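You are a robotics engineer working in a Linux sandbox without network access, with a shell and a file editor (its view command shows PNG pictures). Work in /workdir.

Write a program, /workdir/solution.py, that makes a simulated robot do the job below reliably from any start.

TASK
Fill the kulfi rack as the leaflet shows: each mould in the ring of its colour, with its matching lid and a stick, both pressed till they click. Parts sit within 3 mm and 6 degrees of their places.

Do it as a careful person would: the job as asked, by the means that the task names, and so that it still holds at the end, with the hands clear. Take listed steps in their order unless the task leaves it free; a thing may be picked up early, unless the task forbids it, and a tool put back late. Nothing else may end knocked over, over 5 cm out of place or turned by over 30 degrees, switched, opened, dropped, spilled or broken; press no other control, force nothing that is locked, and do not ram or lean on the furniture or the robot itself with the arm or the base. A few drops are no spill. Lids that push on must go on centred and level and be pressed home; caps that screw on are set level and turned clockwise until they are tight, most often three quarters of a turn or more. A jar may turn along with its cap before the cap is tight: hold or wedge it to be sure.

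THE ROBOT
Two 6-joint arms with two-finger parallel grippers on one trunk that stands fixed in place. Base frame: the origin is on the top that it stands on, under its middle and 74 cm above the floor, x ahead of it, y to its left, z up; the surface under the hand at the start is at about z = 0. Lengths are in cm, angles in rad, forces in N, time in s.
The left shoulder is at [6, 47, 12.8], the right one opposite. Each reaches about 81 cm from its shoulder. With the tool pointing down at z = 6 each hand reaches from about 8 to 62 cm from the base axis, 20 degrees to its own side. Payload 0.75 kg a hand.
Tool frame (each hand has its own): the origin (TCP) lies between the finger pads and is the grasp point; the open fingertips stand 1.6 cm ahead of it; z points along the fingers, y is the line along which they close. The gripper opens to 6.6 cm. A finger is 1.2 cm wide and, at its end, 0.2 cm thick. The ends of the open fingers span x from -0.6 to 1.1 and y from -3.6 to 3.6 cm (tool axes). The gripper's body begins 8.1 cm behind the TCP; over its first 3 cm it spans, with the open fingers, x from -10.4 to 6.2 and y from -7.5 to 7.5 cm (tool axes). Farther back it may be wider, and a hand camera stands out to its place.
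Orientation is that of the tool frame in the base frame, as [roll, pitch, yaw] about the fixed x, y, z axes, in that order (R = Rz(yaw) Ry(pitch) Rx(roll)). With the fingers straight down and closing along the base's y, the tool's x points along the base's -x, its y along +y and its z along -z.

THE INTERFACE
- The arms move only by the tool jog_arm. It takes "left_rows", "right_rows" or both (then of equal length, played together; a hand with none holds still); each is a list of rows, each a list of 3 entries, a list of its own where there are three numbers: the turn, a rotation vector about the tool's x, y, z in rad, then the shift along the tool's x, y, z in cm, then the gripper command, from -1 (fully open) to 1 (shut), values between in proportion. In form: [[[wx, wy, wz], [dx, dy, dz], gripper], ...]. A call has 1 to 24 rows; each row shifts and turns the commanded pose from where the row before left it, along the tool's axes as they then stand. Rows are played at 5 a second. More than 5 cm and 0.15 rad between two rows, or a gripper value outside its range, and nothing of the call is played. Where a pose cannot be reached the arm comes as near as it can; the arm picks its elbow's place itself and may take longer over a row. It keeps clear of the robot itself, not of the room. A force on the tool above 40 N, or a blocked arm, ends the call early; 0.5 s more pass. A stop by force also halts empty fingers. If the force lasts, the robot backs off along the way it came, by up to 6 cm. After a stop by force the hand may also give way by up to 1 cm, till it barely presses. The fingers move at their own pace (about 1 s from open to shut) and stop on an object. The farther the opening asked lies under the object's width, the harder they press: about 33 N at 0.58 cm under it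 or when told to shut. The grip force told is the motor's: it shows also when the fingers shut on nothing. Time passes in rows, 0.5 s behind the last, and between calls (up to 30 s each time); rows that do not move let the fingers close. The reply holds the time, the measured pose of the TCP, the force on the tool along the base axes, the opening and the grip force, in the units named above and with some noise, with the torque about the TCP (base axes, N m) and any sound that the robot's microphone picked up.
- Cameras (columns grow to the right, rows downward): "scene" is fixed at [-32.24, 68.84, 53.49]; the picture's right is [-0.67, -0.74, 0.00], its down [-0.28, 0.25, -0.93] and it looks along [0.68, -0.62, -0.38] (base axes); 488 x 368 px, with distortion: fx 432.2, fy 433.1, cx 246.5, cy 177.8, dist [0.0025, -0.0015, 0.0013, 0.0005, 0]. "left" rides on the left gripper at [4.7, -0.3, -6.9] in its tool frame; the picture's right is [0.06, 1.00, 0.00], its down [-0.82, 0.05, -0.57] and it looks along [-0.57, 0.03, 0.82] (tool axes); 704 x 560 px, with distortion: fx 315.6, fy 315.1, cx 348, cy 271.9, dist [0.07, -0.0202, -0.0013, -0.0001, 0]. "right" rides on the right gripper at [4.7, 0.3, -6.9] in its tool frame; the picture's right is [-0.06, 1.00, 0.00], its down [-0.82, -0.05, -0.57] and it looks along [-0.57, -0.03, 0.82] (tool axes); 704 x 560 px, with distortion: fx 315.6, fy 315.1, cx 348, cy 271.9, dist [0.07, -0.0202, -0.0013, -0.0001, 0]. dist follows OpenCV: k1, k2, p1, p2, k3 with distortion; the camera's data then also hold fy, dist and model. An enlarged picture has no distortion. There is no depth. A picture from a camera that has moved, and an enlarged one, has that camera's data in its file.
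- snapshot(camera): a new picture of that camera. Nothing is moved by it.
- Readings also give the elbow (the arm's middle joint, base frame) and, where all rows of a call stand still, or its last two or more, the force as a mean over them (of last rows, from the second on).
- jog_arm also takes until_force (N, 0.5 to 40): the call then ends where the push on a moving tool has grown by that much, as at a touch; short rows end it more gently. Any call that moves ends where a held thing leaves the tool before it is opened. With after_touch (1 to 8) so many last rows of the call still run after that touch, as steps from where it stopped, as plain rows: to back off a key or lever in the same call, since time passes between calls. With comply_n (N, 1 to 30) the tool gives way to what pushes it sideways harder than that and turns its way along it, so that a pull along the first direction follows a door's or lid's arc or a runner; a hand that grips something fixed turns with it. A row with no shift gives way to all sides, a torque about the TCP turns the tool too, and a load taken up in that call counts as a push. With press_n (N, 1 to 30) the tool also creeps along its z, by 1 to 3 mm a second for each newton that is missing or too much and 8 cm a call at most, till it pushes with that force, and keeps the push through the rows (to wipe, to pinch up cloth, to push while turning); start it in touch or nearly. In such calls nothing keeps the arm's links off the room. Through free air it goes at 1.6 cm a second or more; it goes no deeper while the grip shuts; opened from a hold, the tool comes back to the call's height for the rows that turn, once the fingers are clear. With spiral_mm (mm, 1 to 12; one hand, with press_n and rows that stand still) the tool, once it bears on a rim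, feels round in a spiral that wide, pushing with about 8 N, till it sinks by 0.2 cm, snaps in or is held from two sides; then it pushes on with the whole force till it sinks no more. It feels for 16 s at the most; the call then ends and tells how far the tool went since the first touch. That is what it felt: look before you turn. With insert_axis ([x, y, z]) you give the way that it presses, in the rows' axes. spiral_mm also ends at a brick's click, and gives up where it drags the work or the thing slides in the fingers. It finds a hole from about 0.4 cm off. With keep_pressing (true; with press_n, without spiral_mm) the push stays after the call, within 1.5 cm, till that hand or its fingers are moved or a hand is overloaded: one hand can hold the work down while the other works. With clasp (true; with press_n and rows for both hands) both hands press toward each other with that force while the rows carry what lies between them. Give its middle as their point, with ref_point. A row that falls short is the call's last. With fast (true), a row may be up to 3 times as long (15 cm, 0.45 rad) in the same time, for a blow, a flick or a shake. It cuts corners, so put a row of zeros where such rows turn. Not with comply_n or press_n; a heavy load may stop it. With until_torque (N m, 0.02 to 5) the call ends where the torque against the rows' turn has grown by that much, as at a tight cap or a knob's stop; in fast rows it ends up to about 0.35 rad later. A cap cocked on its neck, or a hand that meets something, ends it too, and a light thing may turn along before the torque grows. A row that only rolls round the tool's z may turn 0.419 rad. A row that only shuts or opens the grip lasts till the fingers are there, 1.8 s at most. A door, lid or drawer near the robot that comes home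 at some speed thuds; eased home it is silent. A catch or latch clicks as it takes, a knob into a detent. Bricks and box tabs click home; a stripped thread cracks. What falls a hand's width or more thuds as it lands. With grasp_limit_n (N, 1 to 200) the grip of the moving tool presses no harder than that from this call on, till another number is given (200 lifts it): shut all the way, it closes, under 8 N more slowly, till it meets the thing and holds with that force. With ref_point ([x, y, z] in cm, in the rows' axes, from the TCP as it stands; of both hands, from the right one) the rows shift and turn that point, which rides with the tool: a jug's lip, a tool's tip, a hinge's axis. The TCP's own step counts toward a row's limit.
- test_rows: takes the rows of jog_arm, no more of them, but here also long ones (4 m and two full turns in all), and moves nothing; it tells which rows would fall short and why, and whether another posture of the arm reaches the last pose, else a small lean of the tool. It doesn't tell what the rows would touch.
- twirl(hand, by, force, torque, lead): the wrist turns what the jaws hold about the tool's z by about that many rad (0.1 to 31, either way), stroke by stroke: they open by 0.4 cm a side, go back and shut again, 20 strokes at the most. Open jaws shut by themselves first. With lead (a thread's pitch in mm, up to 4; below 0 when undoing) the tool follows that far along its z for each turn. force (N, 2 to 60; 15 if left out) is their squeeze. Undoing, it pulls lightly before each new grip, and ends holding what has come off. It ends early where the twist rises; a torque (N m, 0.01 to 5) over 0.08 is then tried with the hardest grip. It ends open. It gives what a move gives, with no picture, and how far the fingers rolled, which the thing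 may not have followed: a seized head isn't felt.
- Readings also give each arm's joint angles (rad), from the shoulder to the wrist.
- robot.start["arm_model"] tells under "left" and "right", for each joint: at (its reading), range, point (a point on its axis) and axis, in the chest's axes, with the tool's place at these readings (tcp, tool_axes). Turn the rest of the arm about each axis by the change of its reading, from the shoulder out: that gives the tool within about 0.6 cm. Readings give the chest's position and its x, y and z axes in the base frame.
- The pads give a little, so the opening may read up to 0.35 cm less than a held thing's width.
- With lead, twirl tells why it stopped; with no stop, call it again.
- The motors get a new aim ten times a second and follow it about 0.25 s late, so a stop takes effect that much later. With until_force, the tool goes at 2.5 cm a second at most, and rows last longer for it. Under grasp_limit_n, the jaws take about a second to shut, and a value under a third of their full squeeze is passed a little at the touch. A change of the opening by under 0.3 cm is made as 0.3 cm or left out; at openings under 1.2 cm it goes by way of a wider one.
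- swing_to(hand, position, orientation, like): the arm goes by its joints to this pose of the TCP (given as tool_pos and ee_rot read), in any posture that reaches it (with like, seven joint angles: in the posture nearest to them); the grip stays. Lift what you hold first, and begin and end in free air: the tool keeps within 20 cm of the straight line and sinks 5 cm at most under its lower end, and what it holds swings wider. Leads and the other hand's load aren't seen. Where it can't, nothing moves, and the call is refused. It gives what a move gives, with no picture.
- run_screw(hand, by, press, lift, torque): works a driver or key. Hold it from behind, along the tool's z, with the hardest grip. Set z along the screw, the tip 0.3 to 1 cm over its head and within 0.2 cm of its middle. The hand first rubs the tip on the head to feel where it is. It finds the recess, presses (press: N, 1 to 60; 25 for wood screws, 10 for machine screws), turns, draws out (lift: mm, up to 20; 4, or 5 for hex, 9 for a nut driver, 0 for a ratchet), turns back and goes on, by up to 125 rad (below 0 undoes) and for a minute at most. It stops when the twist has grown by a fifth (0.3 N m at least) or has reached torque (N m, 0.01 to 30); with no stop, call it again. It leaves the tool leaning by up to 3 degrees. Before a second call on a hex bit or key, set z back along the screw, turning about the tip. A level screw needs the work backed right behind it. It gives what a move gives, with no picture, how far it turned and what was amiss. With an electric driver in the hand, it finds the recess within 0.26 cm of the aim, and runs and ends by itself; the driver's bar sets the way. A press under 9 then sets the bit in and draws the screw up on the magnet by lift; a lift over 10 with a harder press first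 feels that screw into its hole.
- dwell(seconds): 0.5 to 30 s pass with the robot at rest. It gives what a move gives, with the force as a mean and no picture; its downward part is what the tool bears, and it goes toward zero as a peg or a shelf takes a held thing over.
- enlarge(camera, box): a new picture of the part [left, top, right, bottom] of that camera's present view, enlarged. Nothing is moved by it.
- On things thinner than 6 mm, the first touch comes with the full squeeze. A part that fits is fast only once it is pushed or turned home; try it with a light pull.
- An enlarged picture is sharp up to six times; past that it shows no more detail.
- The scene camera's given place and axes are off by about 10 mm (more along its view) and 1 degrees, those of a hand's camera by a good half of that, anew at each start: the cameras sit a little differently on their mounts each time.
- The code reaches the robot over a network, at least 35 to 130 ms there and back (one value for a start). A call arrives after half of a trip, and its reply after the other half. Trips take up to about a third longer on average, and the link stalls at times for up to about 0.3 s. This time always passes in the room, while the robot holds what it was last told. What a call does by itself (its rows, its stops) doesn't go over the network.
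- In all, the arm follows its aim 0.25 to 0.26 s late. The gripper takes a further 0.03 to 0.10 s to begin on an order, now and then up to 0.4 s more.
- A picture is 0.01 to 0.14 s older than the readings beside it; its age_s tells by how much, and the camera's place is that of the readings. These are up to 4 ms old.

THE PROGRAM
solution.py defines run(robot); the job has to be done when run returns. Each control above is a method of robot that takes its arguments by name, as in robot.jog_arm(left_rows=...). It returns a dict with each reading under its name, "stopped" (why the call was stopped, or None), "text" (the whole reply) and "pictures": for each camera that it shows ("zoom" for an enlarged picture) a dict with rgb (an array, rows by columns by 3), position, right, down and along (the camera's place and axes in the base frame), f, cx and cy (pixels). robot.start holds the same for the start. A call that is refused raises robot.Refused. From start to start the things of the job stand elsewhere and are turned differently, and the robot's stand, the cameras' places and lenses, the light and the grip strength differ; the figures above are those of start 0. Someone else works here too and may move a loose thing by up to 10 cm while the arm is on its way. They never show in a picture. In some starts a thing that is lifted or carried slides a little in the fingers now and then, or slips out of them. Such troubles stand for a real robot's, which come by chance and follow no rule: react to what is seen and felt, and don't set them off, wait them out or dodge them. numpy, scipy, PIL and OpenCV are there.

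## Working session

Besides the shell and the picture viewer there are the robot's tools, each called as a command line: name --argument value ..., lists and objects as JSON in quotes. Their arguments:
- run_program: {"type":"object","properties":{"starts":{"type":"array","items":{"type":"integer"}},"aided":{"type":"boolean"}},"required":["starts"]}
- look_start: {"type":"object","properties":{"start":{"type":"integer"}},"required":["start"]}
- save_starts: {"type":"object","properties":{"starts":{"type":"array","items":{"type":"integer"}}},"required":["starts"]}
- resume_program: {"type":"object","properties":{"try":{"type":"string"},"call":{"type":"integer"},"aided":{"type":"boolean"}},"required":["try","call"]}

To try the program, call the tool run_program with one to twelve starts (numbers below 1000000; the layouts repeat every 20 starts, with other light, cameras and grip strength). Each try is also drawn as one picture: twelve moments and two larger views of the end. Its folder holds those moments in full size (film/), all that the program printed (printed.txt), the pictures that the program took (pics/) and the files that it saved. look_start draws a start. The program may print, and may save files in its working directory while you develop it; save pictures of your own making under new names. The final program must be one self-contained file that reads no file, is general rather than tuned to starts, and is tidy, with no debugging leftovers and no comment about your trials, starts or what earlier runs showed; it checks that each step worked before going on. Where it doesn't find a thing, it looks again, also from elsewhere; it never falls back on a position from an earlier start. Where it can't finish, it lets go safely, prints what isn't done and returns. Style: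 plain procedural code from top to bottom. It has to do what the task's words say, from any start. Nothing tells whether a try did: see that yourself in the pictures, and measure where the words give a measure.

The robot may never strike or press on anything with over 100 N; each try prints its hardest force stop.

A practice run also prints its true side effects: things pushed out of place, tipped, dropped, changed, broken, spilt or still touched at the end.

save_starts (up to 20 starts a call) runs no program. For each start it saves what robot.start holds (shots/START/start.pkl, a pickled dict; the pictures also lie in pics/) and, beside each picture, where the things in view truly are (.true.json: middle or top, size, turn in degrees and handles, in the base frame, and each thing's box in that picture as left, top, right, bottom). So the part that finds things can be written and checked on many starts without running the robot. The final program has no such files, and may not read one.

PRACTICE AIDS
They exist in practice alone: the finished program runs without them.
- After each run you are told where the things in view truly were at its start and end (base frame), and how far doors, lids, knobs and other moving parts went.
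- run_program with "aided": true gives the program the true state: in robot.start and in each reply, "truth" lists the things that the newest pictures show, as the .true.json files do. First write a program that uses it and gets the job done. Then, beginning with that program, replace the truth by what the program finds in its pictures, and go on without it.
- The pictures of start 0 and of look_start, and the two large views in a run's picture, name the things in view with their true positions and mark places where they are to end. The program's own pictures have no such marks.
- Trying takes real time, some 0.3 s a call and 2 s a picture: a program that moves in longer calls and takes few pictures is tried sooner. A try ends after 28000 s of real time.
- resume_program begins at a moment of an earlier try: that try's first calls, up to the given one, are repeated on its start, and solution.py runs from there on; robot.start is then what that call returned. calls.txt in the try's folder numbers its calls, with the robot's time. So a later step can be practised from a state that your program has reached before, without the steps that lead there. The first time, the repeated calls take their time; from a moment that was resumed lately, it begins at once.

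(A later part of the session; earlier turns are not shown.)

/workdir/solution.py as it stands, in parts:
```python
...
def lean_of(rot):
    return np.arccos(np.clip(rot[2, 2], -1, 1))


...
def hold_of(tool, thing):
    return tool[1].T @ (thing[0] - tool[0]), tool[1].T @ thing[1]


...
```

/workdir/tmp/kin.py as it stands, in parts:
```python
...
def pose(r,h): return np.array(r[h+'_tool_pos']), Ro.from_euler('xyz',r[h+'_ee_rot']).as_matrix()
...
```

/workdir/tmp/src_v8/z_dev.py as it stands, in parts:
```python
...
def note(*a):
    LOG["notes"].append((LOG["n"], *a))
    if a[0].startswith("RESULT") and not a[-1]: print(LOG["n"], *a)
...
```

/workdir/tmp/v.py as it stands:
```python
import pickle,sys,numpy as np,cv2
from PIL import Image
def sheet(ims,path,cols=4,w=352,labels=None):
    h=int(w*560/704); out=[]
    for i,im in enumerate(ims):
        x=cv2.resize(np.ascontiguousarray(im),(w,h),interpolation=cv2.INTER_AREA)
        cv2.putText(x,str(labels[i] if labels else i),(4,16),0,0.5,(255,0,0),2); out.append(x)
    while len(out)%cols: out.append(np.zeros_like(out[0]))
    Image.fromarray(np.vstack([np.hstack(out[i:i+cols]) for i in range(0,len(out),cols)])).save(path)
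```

```bash
cd /workdir && grep -n -A12 "def spot_swung" src/c_spot.py; cat tmp/faults2.py | head -70
```

```text
49:def spot_swung(view, colour):
50-    """The hold of a mould that has swung round its rim between the pads, by whatever angle."""
51-    (pos, rot), part = view["tool"], PARTS["mould"]
52-    pads = pos + rot @ [FINGERTIP[0], 0, part["pad"]]
53-    axes = [rot @ turn([0, swing, 0]) @ -UP for swing in np.arange(-1.5, 1.55, 0.1)]
54-    found = [fit(view, mould_contours, (pads - part["grip"] * axis, levelling(axis).T), colour, [0.4, 0.4, 0.4, 0.07, 0.07, 1e-4],
55-                 pivot=part["grip"]) for axis in axes]
56-    pose, support = max(found, key=lambda item: item[1])
57-    note("swung", support, np.degrees(lean_of(pose[1])))
58-    return hold_of(view["tool"], pose)
59-
60-
61-def rack_in_sight(view, scene):

# ---- fault injection: moulds let fall during the lift
_lift = lift; DROPPED = set(); RNG = np.random.default_rng(int(time.time() * 1000) % 100000)
def lift(arm):
    _lift(arm); load = arm["load"]
    if load and load["colour"] not in DROPPED and holding(arm) and RNG.uniform() < CHANCE:
        DROPPED.add(load["colour"]); pos, rot = tool_pose(arm); way = RNG.uniform(0, 2 * np.pi)
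        travel(arm, (pos - UP * RNG.uniform(6, 10), turn(along(way) * 0.3) @ rot))
        print(LOG["n"], "FAULT drop", load["colour"]); set_fingers(arm, 6.6); arm["robot"].dwell(seconds=1.0)
CHANCE = 0.5
def fill_rack(arms, scene):
    left, right = arms
    for arm in arms: fix_aim(arm)
    park(right); calibrate(left, scene); survey(arms, scene, "mould")
    scene["trays"] += [np.array([42.0, -24, 5.0])]
    checkpoint("surveyed", arms, scene)
    for group in MOULD_STEPS:
        for colour in farthest_first(left, scene, group):
            put_in(arms, scene, "mould", colour)
    for c in RINGS: scene["levels"][c] = 3; scene["clicked"] |= {("lid", c), ("stick", c)}
```

```bash
cd /workdir && ls runs | tail -5; ls runs/043 | head -20; python3 tmp/n.py 043 0 0 2>&1 | head -5; cat tmp/n.py; cat tmp/t53.py
```

```text
043_start416
043_start417
043_start418
043_start419
043_start420
import sys; sys.path.insert(0,'/workdir/tmp')
from dbg import *
L=getlog(sys.argv[1]); a,b=int(sys.argv[2]),int(sys.argv[3]); word=sys.argv[4] if len(sys.argv)>4 else None
notes={}
for x in L['notes']: notes.setdefault(x[0],[]).append(x[1:])
last={}
for n,name,k,r,w in L['calls']:
    T=r.get('truth') or []; T=T['things'] if isinstance(T,dict) else T
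    if not a<=n<=b: continue
    h='left' if 'left_rows' in k else 'right' if 'right_rows' in k else None
    ws=[x.split(':')[0] for x in w[1:4]]
    if name in('snapshot','enlarge'):
        fs=[f for f in L['fits'] if f['id']==n]; best={}
        for f in fs:
            key=(f['what'][:6],f['by'] if f['by'] not in('polish','search_parts') else 'spot')
            if key not in best or f['support']>best[key]['support']: best[key]=f
        print(n,'snap',ws[:2],' '.join(f"{k[0]}{f['pose'][0]}{np.degrees(f['pose'][1][:2,2]).round(0)}:{f['support']:.2f}" for k,f in best.items()))
        if word: print('      T',[(t['name'].split()[0][:2]+t['name'].split()[-1][0],t['centre'],t['tilt']) for t in T if any(x in t['name'] for x in word.split(',')) and (t['centre'][2]>5.5 or len(sys.argv)>5)])
    elif h: print(n,h[0],len(k[h+'_rows']),np.array(r[h+'_tool_pos']),np.array(r[h+'_force']).round(0),r[h+'_gripper_width'],(r['stopped'] or '')[:20],r.get('heard',''),ws[:2],*[' '.join(str(y) for y in x) for x in notes.get(n,[])])
    else: print(n,name)
import sys; sys.path.insert(0,'/workdir/tmp')
from dbg import *
import re
def pics(d): return sorted([f for f in glob.glob(d+'/pics/*.png') if not os.path.basename(f).startswith('000')],key=lambda f:int(os.path.basename(f).split('_')[0]))
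if sys.argv[1]=='dw':
    for d in sorted(glob.glob(f'/workdir/runs/{sys.argv[2]}*')):
        c=[l.split() for l in open(d+'/calls.txt') if l[0].isdigit()]; snaps=[int(x[0]) for x in c if x[3]=='snapshot']
        dw=[int(x[0]) for x in c if x[3]=='dwell']; groups=[]
        for n in dw:
            if groups and n-groups[-1][-1]<7: groups[-1].append(n)
            else: groups.append([n])
        print(d[-3:],len(snaps),len(pics(d)),[(g[0],len(g),sum(s<g[0] for s in snaps)) for g in groups])
else:
    d=glob.glob(f'/workdir/runs/{sys.argv[1]}*')[0]; P=pics(d); ids=[int(a) for a in sys.argv[2:]]
    sheet([np.array(Image.open(P[i]).convert('RGB')) for i in ids],'/workdir/tmp/a.png',cols=4,w=450,labels=ids)ls: cannot access 'runs/043': No such file or directory
```

```bash
cd /workdir && python3 - <<'E'
p='src/c_spot.py'; s=open(p).read()
s=s.replace('''    pose, support = max(found, key=lambda item: item[1])
    note("swung", support, np.degrees(lean_of(pose[1])))
    return hold_of(view["tool"], pose)
''','''    return hold_of(view["tool"], max(found, key=lambda item: item[1])[0])
''')
open(p,'w').write(s)
E
python3 tmp/build.py final && cp solution.py tmp/final_v8.py && rm -rf tmp/src_v8 && cp -r src tmp/src_v8 && md5sum solution.py && grep -n -A9 "def spot_swung" solution.py
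```

```text
181225cfbe8dcec20cafc90c76a5b578  solution.py
739:def spot_swung(view, colour):
740-    """The hold of a mould that has swung round its rim between the pads, by whatever angle."""
741-    (pos, rot), part = view["tool"], PARTS["mould"]
742-    pads = pos + rot @ [FINGERTIP[0], 0, part["pad"]]
743-    axes = [rot @ turn([0, swing, 0]) @ -UP for swing in np.arange(-1.5, 1.55, 0.1)]
744-    found = [fit(view, mould_contours, (pads - part["grip"] * axis, levelling(axis).T), colour, [0.4, 0.4, 0.4, 0.07, 0.07, 1e-4],
745-                 pivot=part["grip"]) for axis in axes]
746-    return hold_of(view["tool"], max(found, key=lambda item: item[1])[0])
747-
748-
```

run_program --starts '[500,501,502,503,504,505,506,507,508,509]'

```text
start 500: the program ran to its end; ended at 730 s after 747 calls; force stops 0; side effects: none; picture: runs/044_start500/film.png
truly, at the start (base frame, cm): kulfi rack middle [21.6, -0.9, 2.8], turned -158.0 degrees; pink kulfi mould middle [20.4, 19.7, 5.3], turned -91.0 degrees; yellow kulfi mould middle [33.7, 29.9, 5.3], turned -91.0 degrees; green kulfi mould middle [37.4, 19.3, 5.3], turned -91.0 degrees; orange kulfi mould middle [28.9, 19.5, 5.3], turned -91.0 degrees; blue kulfi mould middle [24.7, 30.1, 5.3], turned -91.0 degrees; pink mould lid middle [34.1, -25.3, 1.2], turned -83.0 degrees; kulfi stick middle [21.0, -34.0, 4.9], turned -83.0 degrees; yellow mould lid middle [20.1, -20.7, 1.2], turned -83.0 degrees; kulfi stick middle [25.8, -33.3, 4.9], turned -83.0 degrees; green mould lid middle [25.2, -26.5, 1.2], turned -83.0 degrees; kulfi stick middle [30.5, -32.7, 4.9], turned -83.0 degrees; orange mould lid middle [37.5, -18.4, 1.2], turned -83.0 degrees; kulfi stick middle [35.3, -32.1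, 4.9], turned -83.0 degrees; blue mould lid middle [28.8, -19.5, 1.2], turned -83.0 degrees; kulfi stick middle [40.1, -31.5, 4.9], turned -83.0 degrees
truly, at the end (base frame, cm): kulfi rack middle [21.6, -0.9, 2.8], turned -158.0 degrees; pink kulfi mould middle [29.9, -1.1, 5.8], turned -90.0 degrees; yellow kulfi mould middle [22.8, -3.9, 5.8], turned -129.0 degrees; green kulfi mould middle [15.7, -6.8, 5.8], turned -128.0 degrees; orange kulfi mould middle [24.0, 3.5, 5.8], turned -107.0 degrees; blue kulfi mould middle [16.9, 0.8, 5.8], turned -123.0 degrees; pink mould lid middle [29.9, -1.1, 10.5], turned -107.0 degrees; kulfi stick middle [24.0, 3.5, 11.2], turned -52.0 degrees; yellow mould lid middle [22.8, -3.9, 10.5], turned -117.0 degrees; kulfi stick middle [29.9, -1.1, 11.2], turned -48.0 degrees; green mould lid middle [15.7, -6.8, 10.5], turned -93.0 degrees; kulfi stick middle [16.9, 0.8, 11.2], turned -31.0 degrees; orange mould lid middle [24.0, 3.5, 10.5], turned -64.0 degrees; kulfi stick middle [22.8, -3.9, 11.2], turned -36.0 degrees; blue mould lid middle [16.9, 0.8, 10.5], turned -56.0 degrees; kulfi stick middle [15.7, -6.8, 11.2], turned -40.0 degrees
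The rack is filled, and all lids and sticks have clicked.

start 501: the program ran to its end; ended at 822 s after 765 calls; force stops 0; side effects: none; picture: runs/044_start501/film.png
truly, at the start (base frame, cm): kulfi rack middle [38.3, 6.9, 2.8], turned -17.0 degrees; pink kulfi mould middle [25.3, 30.7, 5.3], turned -91.0 degrees; yellow kulfi mould middle [38.6, 40.9, 5.3], turned -91.0 degrees; green kulfi mould middle [42.3, 30.3, 5.3], turned -91.0 degrees; orange kulfi mould middle [33.8, 30.5, 5.3], turned -91.0 degrees; blue kulfi mould middle [29.6, 41.1, 5.3], turned -91.0 degrees; pink mould lid middle [38.8, -16.2, 1.2], turned -94.0 degrees; kulfi stick middle [24.3, -22.2, 4.9], turned -94.0 degrees; yellow mould lid middle [25.9, -9.0, 1.2], turned -94.0 degrees; kulfi stick middle [29.1, -22.5, 4.9], turned -94.0 degrees; green mould lid middle [29.8, -15.6, 1.2], turned -94.0 degrees; kulfi stick middle [33.9, -22.8, 4.9], turned -94.0 degrees; orange mould lid middle [43.5, -10.0, 1.2], turned -94.0 degrees; kulfi stick middle [38.6, -23.1, 4.9], turned -94.0 degrees; blue mould lid middle [34.7, -9.5, 1.2], turned -94.0 degrees; kulfi stick middle [43.4, -23.4, 4.9], turned -94.0 degrees
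truly, at the end (base frame, cm): kulfi rack middle [38.3, 6.9, 2.8], turned -17.0 degrees; pink kulfi mould middle [32.1, 12.3, 5.8], turned -103.0 degrees; yellow kulfi mould middle [39.3, 10.1, 5.8], turned -128.0 degrees; green kulfi mould middle [46.5, 7.8, 5.8], turned -112.0 degrees; orange kulfi mould middle [33.7, 4.8, 5.8], turned -116.0 degrees; blue kulfi mould middle [41.0, 2.6, 5.8], turned -129.0 degrees; pink mould lid middle [32.1, 12.3, 10.5], turned 59.0 degrees; kulfi stick middle [46.5, 7.8, 11.2], turned -74.0 degrees; yellow mould lid middle [39.3, 10.1, 10.5], turned -80.0 degrees; kulfi stick middle [39.3, 10.1, 11.2], turned -98.0 degrees; green mould lid middle [46.5, 7.8, 10.5], turned -50.0 degrees; kulfi stick middle [32.1, 12.3, 11.2], turned -81.0 degrees; orange mould lid middle [33.7, 4.8, 10.5], turned -67.0 degrees; kulfi stick middle [41.0, 2.6, 11.2], turned -86.0 degrees; blue mould lid middle [41.0, 2.6, 10.5], turned -53.0 degrees; kulfi stick middle [33.7, 4.8, 11.2], turned -67.0 degrees
The rack is filled, and all lids and sticks have clicked.

start 502: the program ran to its end; ended at 906 s after 902 calls; force stops 0; side effects: none; picture: runs/044_start502/film.png
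truly, at the start (base frame, cm): kulfi rack middle [33.5, 11.3, 2.8], turned -29.0 degrees; pink kulfi mould middle [24.5, 31.0, 5.3], turned -90.0 degrees; yellow kulfi mould middle [37.5, 41.5, 5.3], turned -90.0 degrees; green kulfi mould middle [41.5, 31.0, 5.3], turned -90.0 degrees; orange kulfi mould middle [33.0, 31.0, 5.3], turned -90.0 degrees; blue kulfi mould middle [28.5, 41.5, 5.3], turned -90.0 degrees; pink mould lid middle [37.2, -18.4, 1.2], turned -93.0 degrees; kulfi stick middle [22.8, -24.7, 4.9], turned -93.0 degrees; yellow mould lid middle [24.2, -11.4, 1.2], turned -93.0 degrees; kulfi stick middle [27.6, -24.9, 4.9], turned -93.0 degrees; green mould lid middle [28.2, -18.0, 1.2], turned -93.0 degrees; kulfi stick middle [32.4, -25.1, 4.9], turned -93.0 degrees; orange mould lid middle [41.8, -12.2, 1.2], turned -93.0 degrees; kulfi stick middle [37.2, -25.3, 4.9], turned -93.0 degrees; blue mould lid middle [33.0, -11.8, 1.2], turned -93.0 degrees; kulfi stick middle [42.0, -25.6, 4.9], turned -93.0 degrees
truly, at the end (base frame, cm): kulfi rack middle [33.5, 11.3, 2.8], turned -29.0 degrees; pink kulfi mould middle [28.4, 17.9, 5.8], turned -102.0 degrees; yellow kulfi mould middle [35.1, 14.2, 5.8], turned -128.0 degrees; green kulfi mould middle [41.9, 10.5, 5.8], turned -111.0 degrees; orange kulfi mould middle [28.6, 10.3, 5.8], turned -118.0 degrees; blue kulfi mould middle [35.3, 6.6, 5.8], turned -131.0 degrees; pink mould lid middle [28.4, 17.9, 10.5], turned 51.0 degrees; kulfi stick middle [28.4, 17.9, 11.2], turned -80.0 degrees; yellow mould lid middle [35.1, 14.2, 10.5], turned -78.0 degrees; kulfi stick middle [35.1, 14.2, 11.2], turned -73.0 degrees; green mould lid middle [41.9, 10.5, 10.5], turned 52.0 degrees; kulfi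 stick middle [41.9, 10.5, 11.2], turned -70.0 degrees; orange mould lid middle [28.6, 10.3, 10.5], turned -48.0 degrees; kulfi stick middle [28.6, 10.3, 11.2], turned -83.0 degrees; blue mould lid middle [35.3, 6.6, 10.5], turned -114.0 degrees; kulfi stick middle [35.3, 6.6, 11.2], turned -64.0 degrees
The rack is filled, and all lids and sticks have clicked.

start 503: the program ran to its end; ended at 900 s after 828 calls; force stops 0; side effects: none; picture: runs/044_start503/film.png
truly, at the start (base frame, cm): kulfi rack middle [32.5, 12.7, 2.8], turned -162.0 degrees; pink kulfi mould middle [24.5, 31.0, 5.3], turned -90.0 degrees; yellow kulfi mould middle [37.5, 41.5, 5.3], turned -90.0 degrees; green kulfi mould middle [41.5, 31.0, 5.3], turned -90.0 degrees; orange kulfi mould middle [33.0, 31.0, 5.3], turned -90.0 degrees; blue kulfi mould middle [28.5, 41.5, 5.3], turned -90.0 degrees; pink mould lid middle [37.5, -18.9, 1.2], turned -90.0 degrees; kulfi stick middle [23.4, -25.9, 4.9], turned -90.0 degrees; yellow mould lid middle [24.1, -12.6, 1.2], turned -90.0 degrees; kulfi stick middle [28.2, -25.9, 4.9], turned -90.0 degrees; green mould lid middle [28.5, -19.0, 1.2], turned -90.0 degrees; kulfi stick middle [33.0, -25.8, 4.9], turned -90.0 degrees; orange mould lid middle [41.7, -12.5, 1.2], turned -90.0 degrees; kulfi stick middle [37.8, -25.8, 4.9], turned -90.0 degrees; blue mould lid middle [32.9, -12.5, 1.2], turned -90.0 degrees; kulfi stick middle [42.6, -25.8, 4.9], turned -90.0 degrees
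truly, at the end (base frame, cm): kulfi rack middle [32.5, 12.7, 2.8], turned -162.0 degrees; pink kulfi mould middle [40.7, 11.8, 5.8], turned -95.0 degrees; yellow kulfi mould middle [33.5, 9.4, 5.8], turned -133.0 degrees; green kulfi mould middle [26.3, 7.3, 5.8], turned -129.0 degrees; orange kulfi mould middle [35.1, 17.0, 5.8], turned -105.0 degrees; blue kulfi mould middle [28.0, 14.6, 5.8], turned -132.0 degrees; pink mould lid middle [40.7, 11.8, 10.5], turned 46.0 degrees; kulfi stick middle [35.1, 17.0, 11.2], turned -57.0 degrees; yellow mould lid middle [33.5, 9.4, 10.5], turned -129.0 degrees; kulfi stick middle [40.7, 11.8, 11.2], turned -48.0 degrees; green mould lid middle [26.3, 7.3, 10.5], turned 67.0 degrees; kulfi stick middle [28.0, 14.6, 11.2], turned -77.0 degrees; orange mould lid middle [35.1, 17.0, 10.5], turned 29.0 degrees; kulfi stick middle [33.5, 9.4, 11.2], turned -49.0 degrees; blue mould lid middle [28.0, 14.6, 10.5], turned 157.0 degrees; kulfi stick middle [26.3, 7.3, 11.2], turned -46.0 degrees
The rack is filled, and all lids and sticks have clicked.

start 504: the program ran to its end; ended at 854 s after 814 calls; force stops 0; side effects: none; picture: runs/044_start504/film.png
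truly, at the start (base frame, cm): kulfi rack middle [37.8, 5.7, 2.8], turned 84.0 degrees; pink kulfi mould middle [26.4, 25.0, 5.3], turned -88.0 degrees; yellow kulfi mould middle [39.0, 36.0, 5.3], turned -88.0 degrees; green kulfi mould middle [43.4, 25.6, 5.3], turned -88.0 degrees; orange kulfi mould middle [34.9, 25.3, 5.3], turned -88.0 degrees; blue kulfi mould middle [30.0, 35.6, 5.3], turned -88.0 degrees; pink mould lid middle [37.6, -22.4, 1.2], turned -92.0 degrees; kulfi stick middle [23.3, -28.9, 4.9], turned -92.0 degrees; yellow mould lid middle [24.5, -15.6, 1.2], turned -92.0 degrees; kulfi stick middle [28.0, -29.0, 4.9], turned -92.0 degrees; green mould lid middle [28.6, -22.2, 1.2], turned -92.0 degrees; kulfi stick middle [32.8, -29.2, 4.9], turned -92.0 degrees; orange mould lid middle [42.1, -16.2, 1.2], turned -92.0 degrees; kulfi stick middle [37.6, -29.3, 4.9], turned -92.0 degrees; blue mould lid middle [33.3, -15.9, 1.2], turned -92.0 degrees; kulfi stick middle [42.4, -29.5, 4.9], turned -92.0 degrees
truly, at the end (base frame, cm): kulfi rack middle [37.8, 5.7, 2.8], turned 84.0 degrees; pink kulfi mould middle [33.8, -1.6, 5.8], turned -104.0 degrees; yellow kulfi mould middle [34.5, 6.0, 5.8], turned -127.0 degrees; green kulfi mould middle [35.3, 13.6, 5.8], turned -106.0 degrees; orange kulfi mould middle [40.8, 1.6, 5.8], turned -103.0 degrees; blue kulfi mould middle [41.5, 9.2, 5.8], turned -110.0 degrees; pink mould lid middle [33.8, -1.6, 10.5], turned -110.0 degrees; kulfi stick middle [35.3, 13.6, 11.2], turned -46.0 degrees; yellow mould lid middle [34.5, 6.0, 10.5], turned -107.0 degrees; kulfi stick middle [41.5, 9.2, 11.2], turned -78.0 degrees; green mould lid middle [35.3, 13.6, 10.5], turned 16.0 degrees; orange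 mould lid middle [40.8, 1.6, 10.5], turned -78.0 degrees; kulfi stick middle [40.8, 1.6, 11.2], turned -66.0 degrees; blue mould lid middle [41.5, 9.2, 10.5], turned -32.0 degrees; kulfi stick middle [33.8, -1.6, 11.2], turned -49.0 degrees; teal t-shirt middle [36.1, -50.2, 3.2], its own corners (two of the hem, then the upper outer ends) [[36.5, -58.1, 0.1], [35.7, -50.9, 0.1], [45.9, -45.3, 0.1], [28.4, -55.7, 0.1]], the middle of its top edge [38.3, -41.8, 0.5], 20% lying open
The rack is filled, and all lids and sticks have clicked.

start 505: the program ran to its end; ended at 792 s after 751 calls; force stops 0; side effects: none; picture: runs/044_start505/film.png
truly, at the start (base frame, cm): kulfi rack middle [36.4, 8.3, 2.8], turned 101.0 degrees; pink kulfi mould middle [23.9, 29.6, 5.3], turned -89.0 degrees; yellow kulfi mould middle [36.7, 40.3, 5.3], turned -89.0 degrees; green kulfi mould middle [40.9, 29.9, 5.3], turned -89.0 degrees; orange kulfi mould middle [32.4, 29.8, 5.3], turned -89.0 degrees; blue kulfi mould middle [27.7, 40.2, 5.3], turned -89.0 degrees; pink mould lid middle [38.8, -17.7, 1.2], turned -91.0 degrees; kulfi stick middle [24.6, -24.3, 4.9], turned -91.0 degrees; yellow mould lid middle [25.7, -11.0, 1.2], turned -91.0 degrees; kulfi stick middle [29.4, -24.4, 4.9], turned -91.0 degrees; green mould lid middle [29.8, -17.5, 1.2], turned -91.0 degrees; kulfi stick middle [34.2, -24.5, 4.9], turned -91.0 degrees; orange mould lid middle [43.3, -11.4, 1.2], turned -91.0 degrees; kulfi stick middle [39.0, -24.6, 4.9], turned -91.0 degrees; blue mould lid middle [34.5, -11.2, 1.2], turned -91.0 degrees; kulfi stick middle [43.8, -24.7, 4.9], turned -91.0 degrees
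truly, at the end (base frame, cm): kulfi rack middle [36.4, 8.3, 2.8], turned 101.0 degrees; pink kulfi mould middle [34.6, 0.1, 5.8], turned -103.0 degrees; yellow kulfi mould middle [33.3, 7.7, 5.8], turned -131.0 degrees; green kulfi mould middle [31.8, 15.1, 5.8], turned -114.0 degrees; orange kulfi mould middle [40.4, 5.1, 5.8], turned -104.0 degrees; blue kulfi mould middle [39.0, 12.6, 5.8], turned -119.0 degrees; pink mould lid middle [34.6, 0.1, 10.5], turned 57.0 degrees; kulfi stick middle [39.0, 12.6, 11.2], turned -67.0 degrees; yellow mould lid middle [33.3, 7.7, 10.5], turned -96.0 degrees; kulfi stick middle [31.8, 15.1, 11.2], turned -86.0 degrees; green mould lid middle [31.8, 15.1, 10.5], turned 26.0 degrees; kulfi stick middle [40.4, 5.1, 11.2], turned -66.0 degrees; orange mould lid middle [40.4, 5.1, 10.5], turned -55.0 degrees; kulfi stick middle [33.3, 7.7, 11.2], turned -54.0 degrees; blue mould lid middle [39.0, 12.6, 10.5], turned -45.0 degrees; kulfi stick middle [34.6, 0.1, 11.2], turned -61.0 degrees
The rack is filled, and all lids and sticks have clicked.

start 506: the program ran to its end; ended at 750 s after 718 calls; force stops 0; side effects: none; picture: runs/044_start506/film.png
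truly, at the start (base frame, cm): kulfi rack middle [26.4, 11.1, 2.8], turned 161.0 degrees; pink kulfi mould middle [25.4, 29.7, 5.3], turned -88.0 degrees; yellow kulfi mould middle [38.1, 40.7, 5.3], turned -88.0 degrees; green kulfi mould middle [42.4, 30.4, 5.3], turned -88.0 degrees; orange kulfi mould middle [33.9, 30.0, 5.3], turned -88.0 degrees; blue kulfi mould middle [29.1, 40.4, 5.3], turned -88.0 degrees; pink mould lid middle [38.2, -15.7, 1.2], turned -91.0 degrees; kulfi stick middle [23.9, -22.3, 4.9], turned -91.0 degrees; yellow mould lid middle [25.0, -9.0, 1.2], turned -91.0 degrees; kulfi stick middle [28.7, -22.4, 4.9], turned -91.0 degrees; green mould lid middle [29.2, -15.5, 1.2], turned -91.0 degrees; kulfi stick middle [33.5, -22.5, 4.9], turned -91.0 degrees; orange mould lid middle [42.6, -9.4, 1.2], turned -91.0 degrees; kulfi stick middle [38.3, -22.6, 4.9], turned -91.0 degrees; blue mould lid middle [33.8, -9.2, 1.2], turned -91.0 degrees; kulfi stick middle [43.1, -22.7, 4.9], turned -91.0 degrees
truly, at the end (base frame, cm): kulfi rack middle [26.5, 11.1, 2.8], turned 161.0 degrees; pink kulfi mould middle [32.6, 5.4, 5.8], turned -104.0 degrees; yellow kulfi mould middle [25.4, 8.0, 5.8], turned -140.0 degrees; green kulfi mould middle [18.2, 10.5, 5.8], turned -136.0 degrees; orange kulfi mould middle [31.1, 12.9, 5.8], turned -110.0 degrees; blue kulfi mould middle [24.0, 15.5, 5.8], turned -135.0 degrees; pink mould lid middle [32.6, 5.4, 10.5], turned 55.0 degrees; kulfi stick middle [24.0, 15.5, 11.2], turned -93.0 degrees; yellow mould lid middle [25.4, 8.0, 10.5], turned 55.0 degrees; kulfi stick middle [31.1, 12.9, 11.2], turned -80.0 degrees; green mould lid middle [18.2, 10.5, 10.5], turned 69.0 degrees; kulfi stick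 middle [18.2, 10.5, 11.2], turned -60.0 degrees; orange mould lid middle [31.1, 12.9, 10.5], turned -52.0 degrees; kulfi stick middle [32.6, 5.4, 11.2], turned -71.0 degrees; blue mould lid middle [24.0, 15.5, 10.5], turned -57.0 degrees; kulfi stick middle [25.4, 8.0, 11.2], turned -60.0 degrees
The rack is filled, and all lids and sticks have clicked.

start 507: the program ran to its end; ended at 1014 s after 931 calls; force stops 0; side effects: none; picture: runs/044_start507/film.png
truly, at the start (base frame, cm): kulfi rack middle [26.2, 11.7, 2.8], turned -82.0 degrees; pink kulfi mould middle [24.5, 31.0, 5.3], turned -90.0 degrees; yellow kulfi mould middle [37.5, 41.5, 5.3], turned -90.0 degrees; green kulfi mould middle [41.5, 31.0, 5.3], turned -90.0 degrees; orange kulfi mould middle [33.0, 31.0, 5.3], turned -90.0 degrees; blue kulfi mould middle [28.5, 41.5, 5.3], turned -90.0 degrees; pink mould lid middle [38.5, -15.2, 1.2], turned -95.0 degrees; kulfi stick middle [23.8, -20.9, 4.9], turned -95.0 degrees; yellow mould lid middle [25.7, -7.7, 1.2], turned -95.0 degrees; kulfi stick middle [28.6, -21.3, 4.9], turned -95.0 degrees; green mould lid middle [29.5, -14.4, 1.2], turned -95.0 degrees; kulfi stick middle [33.4, -21.7, 4.9], turned -95.0 degrees; orange mould lid middle [43.3, -9.2, 1.2], turned -95.0 degrees; kulfi stick middle [38.2, -22.1, 4.9], turned -95.0 degrees; blue mould lid middle [34.5, -8.4, 1.2], turned -95.0 degrees; kulfi stick middle [43.0, -22.5, 4.9], turned -95.0 degrees
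truly, at the end (base frame, cm): kulfi rack middle [26.2, 11.7, 2.8], turned -82.0 degrees; pink kulfi mould middle [28.4, 19.7, 5.8], turned -98.0 degrees; yellow kulfi mould middle [29.4, 12.2, 5.8], turned -10.0 degrees; green kulfi mould middle [30.7, 4.6, 5.8], turned -125.0 degrees; orange kulfi mould middle [22.4, 14.9, 5.8], turned -123.0 degrees; blue kulfi mould middle [23.5, 7.4, 5.8], turned -143.0 degrees; pink mould lid middle [28.4, 19.7, 10.5], turned 144.0 degrees; kulfi stick middle [28.4, 19.7, 11.2], turned -66.0 degrees; yellow mould lid middle [29.4, 12.2, 10.5], turned -69.0 degrees; kulfi stick middle [22.4, 14.9, 11.2], turned -80.0 degrees; green mould lid middle [30.7, 4.6, 10.5], turned 57.0 degrees; kulfi stick middle [29.4, 12.2, 11.2], turned -64.0 degrees; orange mould lid middle [22.4, 14.9, 10.5], turned -32.0 degrees; kulfi stick middle [30.7, 4.6, 11.2], turned -62.0 degrees; blue mould lid middle [23.5, 7.4, 10.5], turned -75.0 degrees; kulfi stick middle [23.5, 7.4, 11.2], turned -57.0 degrees
The rack is filled, and all lids and sticks have clicked.

start 508: the program ran to its end; ended at 891 s after 803 calls; force stops 0; side effects: none; picture: runs/044_start508/film.png
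truly, at the start (base frame, cm): kulfi rack middle [41.7, 6.8, 2.8], turned -109.0 degrees; pink kulfi mould middle [24.3, 31.0, 5.3], turned -92.0 degrees; yellow kulfi mould middle [37.6, 41.0, 5.3], turned -92.0 degrees; green kulfi mould middle [41.2, 30.4, 5.3], turned -92.0 degrees; orange kulfi mould middle [32.7, 30.7, 5.3], turned -92.0 degrees; blue kulfi mould middle [28.6, 41.3, 5.3], turned -92.0 degrees; pink mould lid middle [38.2, -18.8, 1.2], turned -91.0 degrees; kulfi stick middle [24.0, -25.6, 4.9], turned -91.0 degrees; yellow mould lid middle [25.0, -12.3, 1.2], turned -91.0 degrees; kulfi stick middle [28.8, -25.6, 4.9], turned -91.0 degrees; green mould lid middle [29.2, -18.8, 1.2], turned -91.0 degrees; kulfi stick middle [33.6, -25.7, 4.9], turned -91.0 degrees; orange mould lid middle [42.6, -12.5, 1.2], turned -91.0 degrees; kulfi stick middle [38.4, -25.7, 4.9], turned -91.0 degrees; blue mould lid middle [33.8, -12.4, 1.2], turned -91.0 degrees; kulfi stick middle [43.2, -25.8, 4.9], turned -91.0 degrees
truly, at the end (base frame, cm): kulfi rack middle [41.7, 6.8, 2.8], turned -109.0 degrees; pink kulfi mould middle [47.2, 12.9, 5.8], turned -92.0 degrees; yellow kulfi mould middle [44.7, 5.8, 5.8], turned -129.0 degrees; green kulfi mould middle [42.3, -1.4, 5.8], turned -121.0 degrees; orange kulfi mould middle [39.8, 11.4, 5.8], turned -107.0 degrees; blue kulfi mould middle [37.3, 4.2, 5.8], turned -132.0 degrees; pink mould lid middle [47.2, 12.9, 10.5], turned -54.0 degrees; kulfi stick middle [47.2, 12.9, 11.2], turned -70.0 degrees; yellow mould lid middle [44.7, 5.8, 10.5], turned -76.0 degrees; green mould lid middle [42.3, -1.4, 10.5], turned 46.0 degrees; kulfi stick middle [39.8, 11.4, 11.2], turned -107.0 degrees; orange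 mould lid middle [39.8, 11.4, 10.5], turned -37.0 degrees; kulfi stick middle [44.7, 5.8, 11.2], turned -86.0 degrees; blue mould lid middle [37.3, 4.2, 10.5], turned -75.0 degrees; teal t-shirt middle [36.1, -45.2, 3.2], its own corners (two of the hem, then the upper outer ends) [[36.5, -53.1, 0.1], [35.7, -45.9, 0.1], [45.9, -40.3, 0.1], [28.4, -50.7, 0.1]], the middle of its top edge [38.3, -36.8, 0.5], 20% lying open; steel mould tray middle [33.0, 36.2, 0.7], turned -92.0 degrees
The rack is filled, and all lids and sticks have clicked.

start 509: the program ran to its end; ended at 789 s after 757 calls; force stops 0; side effects: none; picture: runs/044_start509/film.png
truly, at the start (base frame, cm): kulfi rack middle [28.3, 8.8, 2.8], turned 127.0 degrees; pink kulfi mould middle [24.3, 29.7, 5.3], turned -87.0 degrees; yellow kulfi mould middle [36.8, 40.8, 5.3], turned -87.0 degrees; green kulfi mould middle [41.2, 30.5, 5.3], turned -87.0 degrees; orange kulfi mould middle [32.7, 30.1, 5.3], turned -87.0 degrees; blue kulfi mould middle [27.8, 40.4, 5.3], turned -87.0 degrees; pink mould lid middle [38.9, -17.8, 1.2], turned -85.0 degrees; kulfi stick middle [25.5, -26.0, 4.9], turned -85.0 degrees; yellow mould lid middle [25.1, -12.7, 1.2], turned -85.0 degrees; kulfi stick middle [30.3, -25.5, 4.9], turned -85.0 degrees; green mould lid middle [30.0, -18.6, 1.2], turned -85.0 degrees; kulfi stick middle [35.1, -25.1, 4.9], turned -85.0 degrees; orange mould lid middle [42.6, -11.1, 1.2], turned -85.0 degrees; kulfi stick middle [39.8, -24.7, 4.9], turned -85.0 degrees; blue mould lid middle [33.8, -11.9, 1.2], turned -85.0 degrees; kulfi stick middle [44.6, -24.2, 4.9], turned -85.0 degrees
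truly, at the end (base frame, cm): kulfi rack middle [28.3, 8.8, 2.8], turned 127.0 degrees; pink kulfi mould middle [30.2, 0.7, 5.8], turned -108.0 degrees; yellow kulfi mould middle [25.6, 6.8, 5.8], turned -138.0 degrees; green kulfi mould middle [21.1, 12.8, 5.8], turned -128.0 degrees; orange kulfi mould middle [33.2, 7.7, 5.8], turned -111.0 degrees; blue kulfi mould middle [28.7, 13.8, 5.8], turned -129.0 degrees; pink mould lid middle [30.2, 0.7, 10.5], turned -97.0 degrees; kulfi stick middle [28.7, 13.8, 11.2], turned -64.0 degrees; yellow mould lid middle [25.6, 6.8, 10.5], turned -77.0 degrees; kulfi stick middle [21.1, 12.8, 11.2], turned -54.0 degrees; green mould lid middle [21.1, 12.8, 10.5], turned 49.0 degrees; orange mould lid middle [33.2, 7.7, 10.5], turned -68.0 degrees; kulfi stick middle [25.6, 6.8, 11.2], turned -49.0 degrees; blue mould lid middle [28.7, 13.8, 10.5], turned -50.0 degrees; kulfi stick middle [30.2, 0.7, 11.2], turned -52.0 degrees; teal t-shirt middle [36.1, -45.2, 3.2], its own corners (two of the hem, then the upper outer ends) [[36.5, -53.1, 0.1], [35.7, -45.9, 0.1], [45.9, -40.3, 0.1], [28.4, -50.7, 0.1]], the middle of its top edge [38.3, -36.8, 0.5], 20% lying open
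The rack is filled, and all lids and sticks have clicked.
```

```bash
cd /workdir && md5sum solution.py tmp/final_v8.py && python3 tmp/t53.py dw 044 | cut -c1-220; ls runs/044_start508 runs/044_start508/film
```

```text
181225cfbe8dcec20cafc90c76a5b578  solution.py
181225cfbe8dcec20cafc90c76a5b578  tmp/final_v8.py
500 158 158 [(5, 13, 0)]
501 163 163 [(5, 11, 0)]
502 188 188 [(5, 14, 0), (223, 4, 56), (271, 2, 69)]
503 174 174 [(5, 11, 0)]
504 178 178 [(5, 14, 0)]
505 163 163 [(5, 11, 0)]
506 160 160 [(5, 11, 0), (357, 2, 89)]
507 196 196 [(5, 12, 0), (91, 1, 23), (127, 10, 29)]
508 169 169 [(5, 11, 0)]
509 159 159 [(5, 14, 0)]
runs/044_start508:
calls.txt
film
film.png
pics
printed.txt
solution.py

runs/044_start508/film:
00_0s.png
01_36s.png
02_71s.png
03_106s.png
04_150s.png
05_212s.png
06_294s.png
07_409s.png
08_560s.png
09_657s.png
10_768s.png
11_891s.png
```

View /workdir/runs/044_start508/film.png

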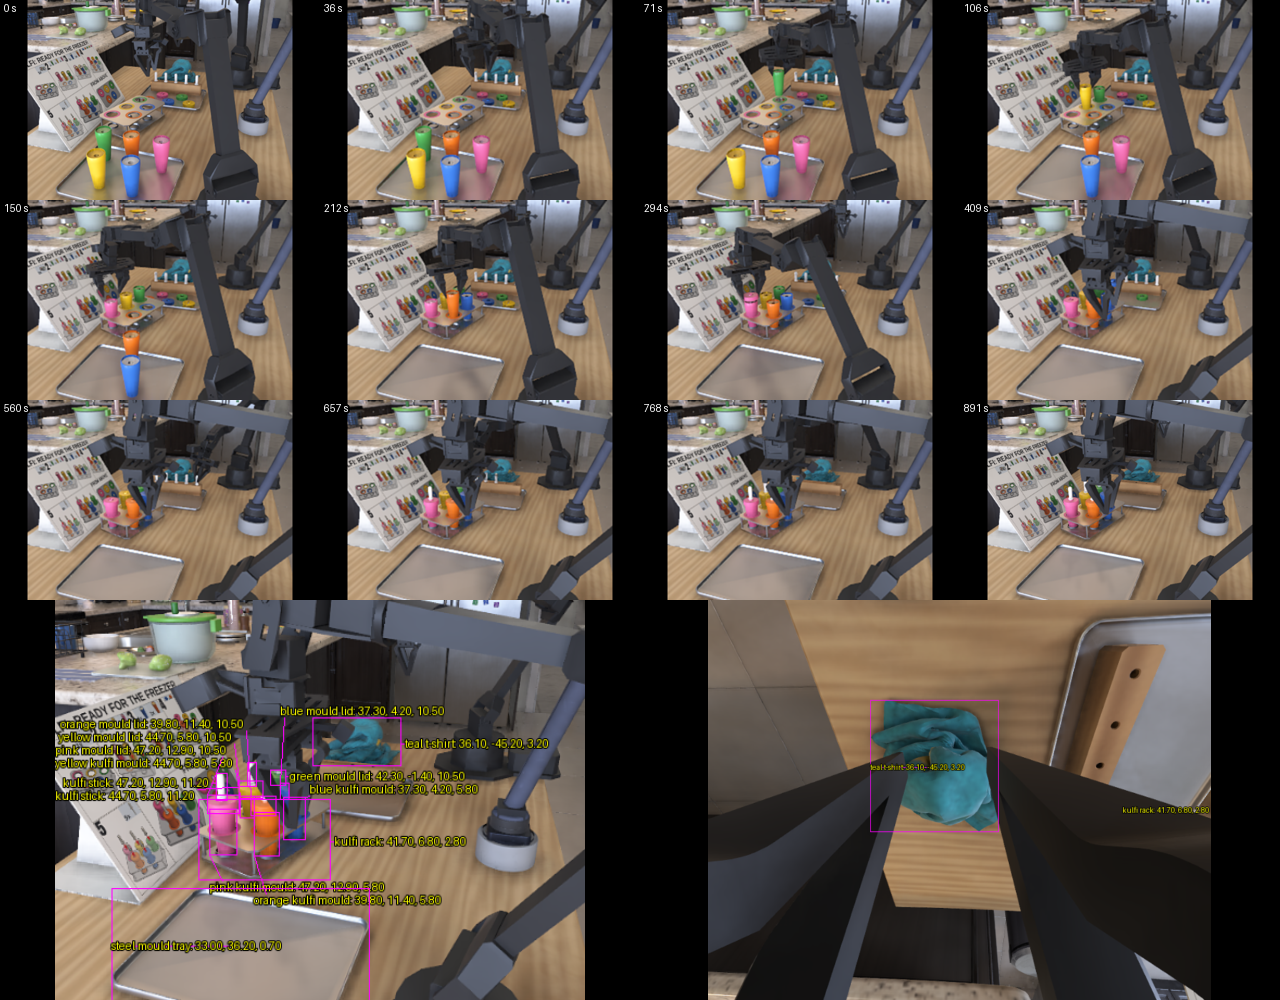

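```bash
cd /workdir && cat > tmp/t61.py <<'E'
import sys; sys.path.insert(0,'/workdir/tmp')
from dbg import *
def pics(d): return sorted([f for f in glob.glob(d+'/pics/*.png') if not os.path.basename(f).startswith('000')],key=lambda f:int(os.path.basename(f).split('_')[0]))
ims=[];lab=[]
for r in sys.argv[1:]:
    d=glob.glob(f'/workdir/runs/{r}*')[0]; P=pics(d)
    for i in (-9,-6,-3,-1): ims.append(np.array(Image.open(P[i]).convert('RGB'))); lab.append(f'{r[-3:]} {i}')
sheet(ims,'/workdir/tmp/a.png',cols=4,w=450,labels=lab)
E
python3 tmp/t61.py 044_start504 044_start508 044_start509; cp tmp/a.png tmp/b.png; python3 tmp/t53.py 044_start507 20 21 22 23 24 25 26 27 28 29 30 31 36 38 39 40
```

```text
(no output)
```

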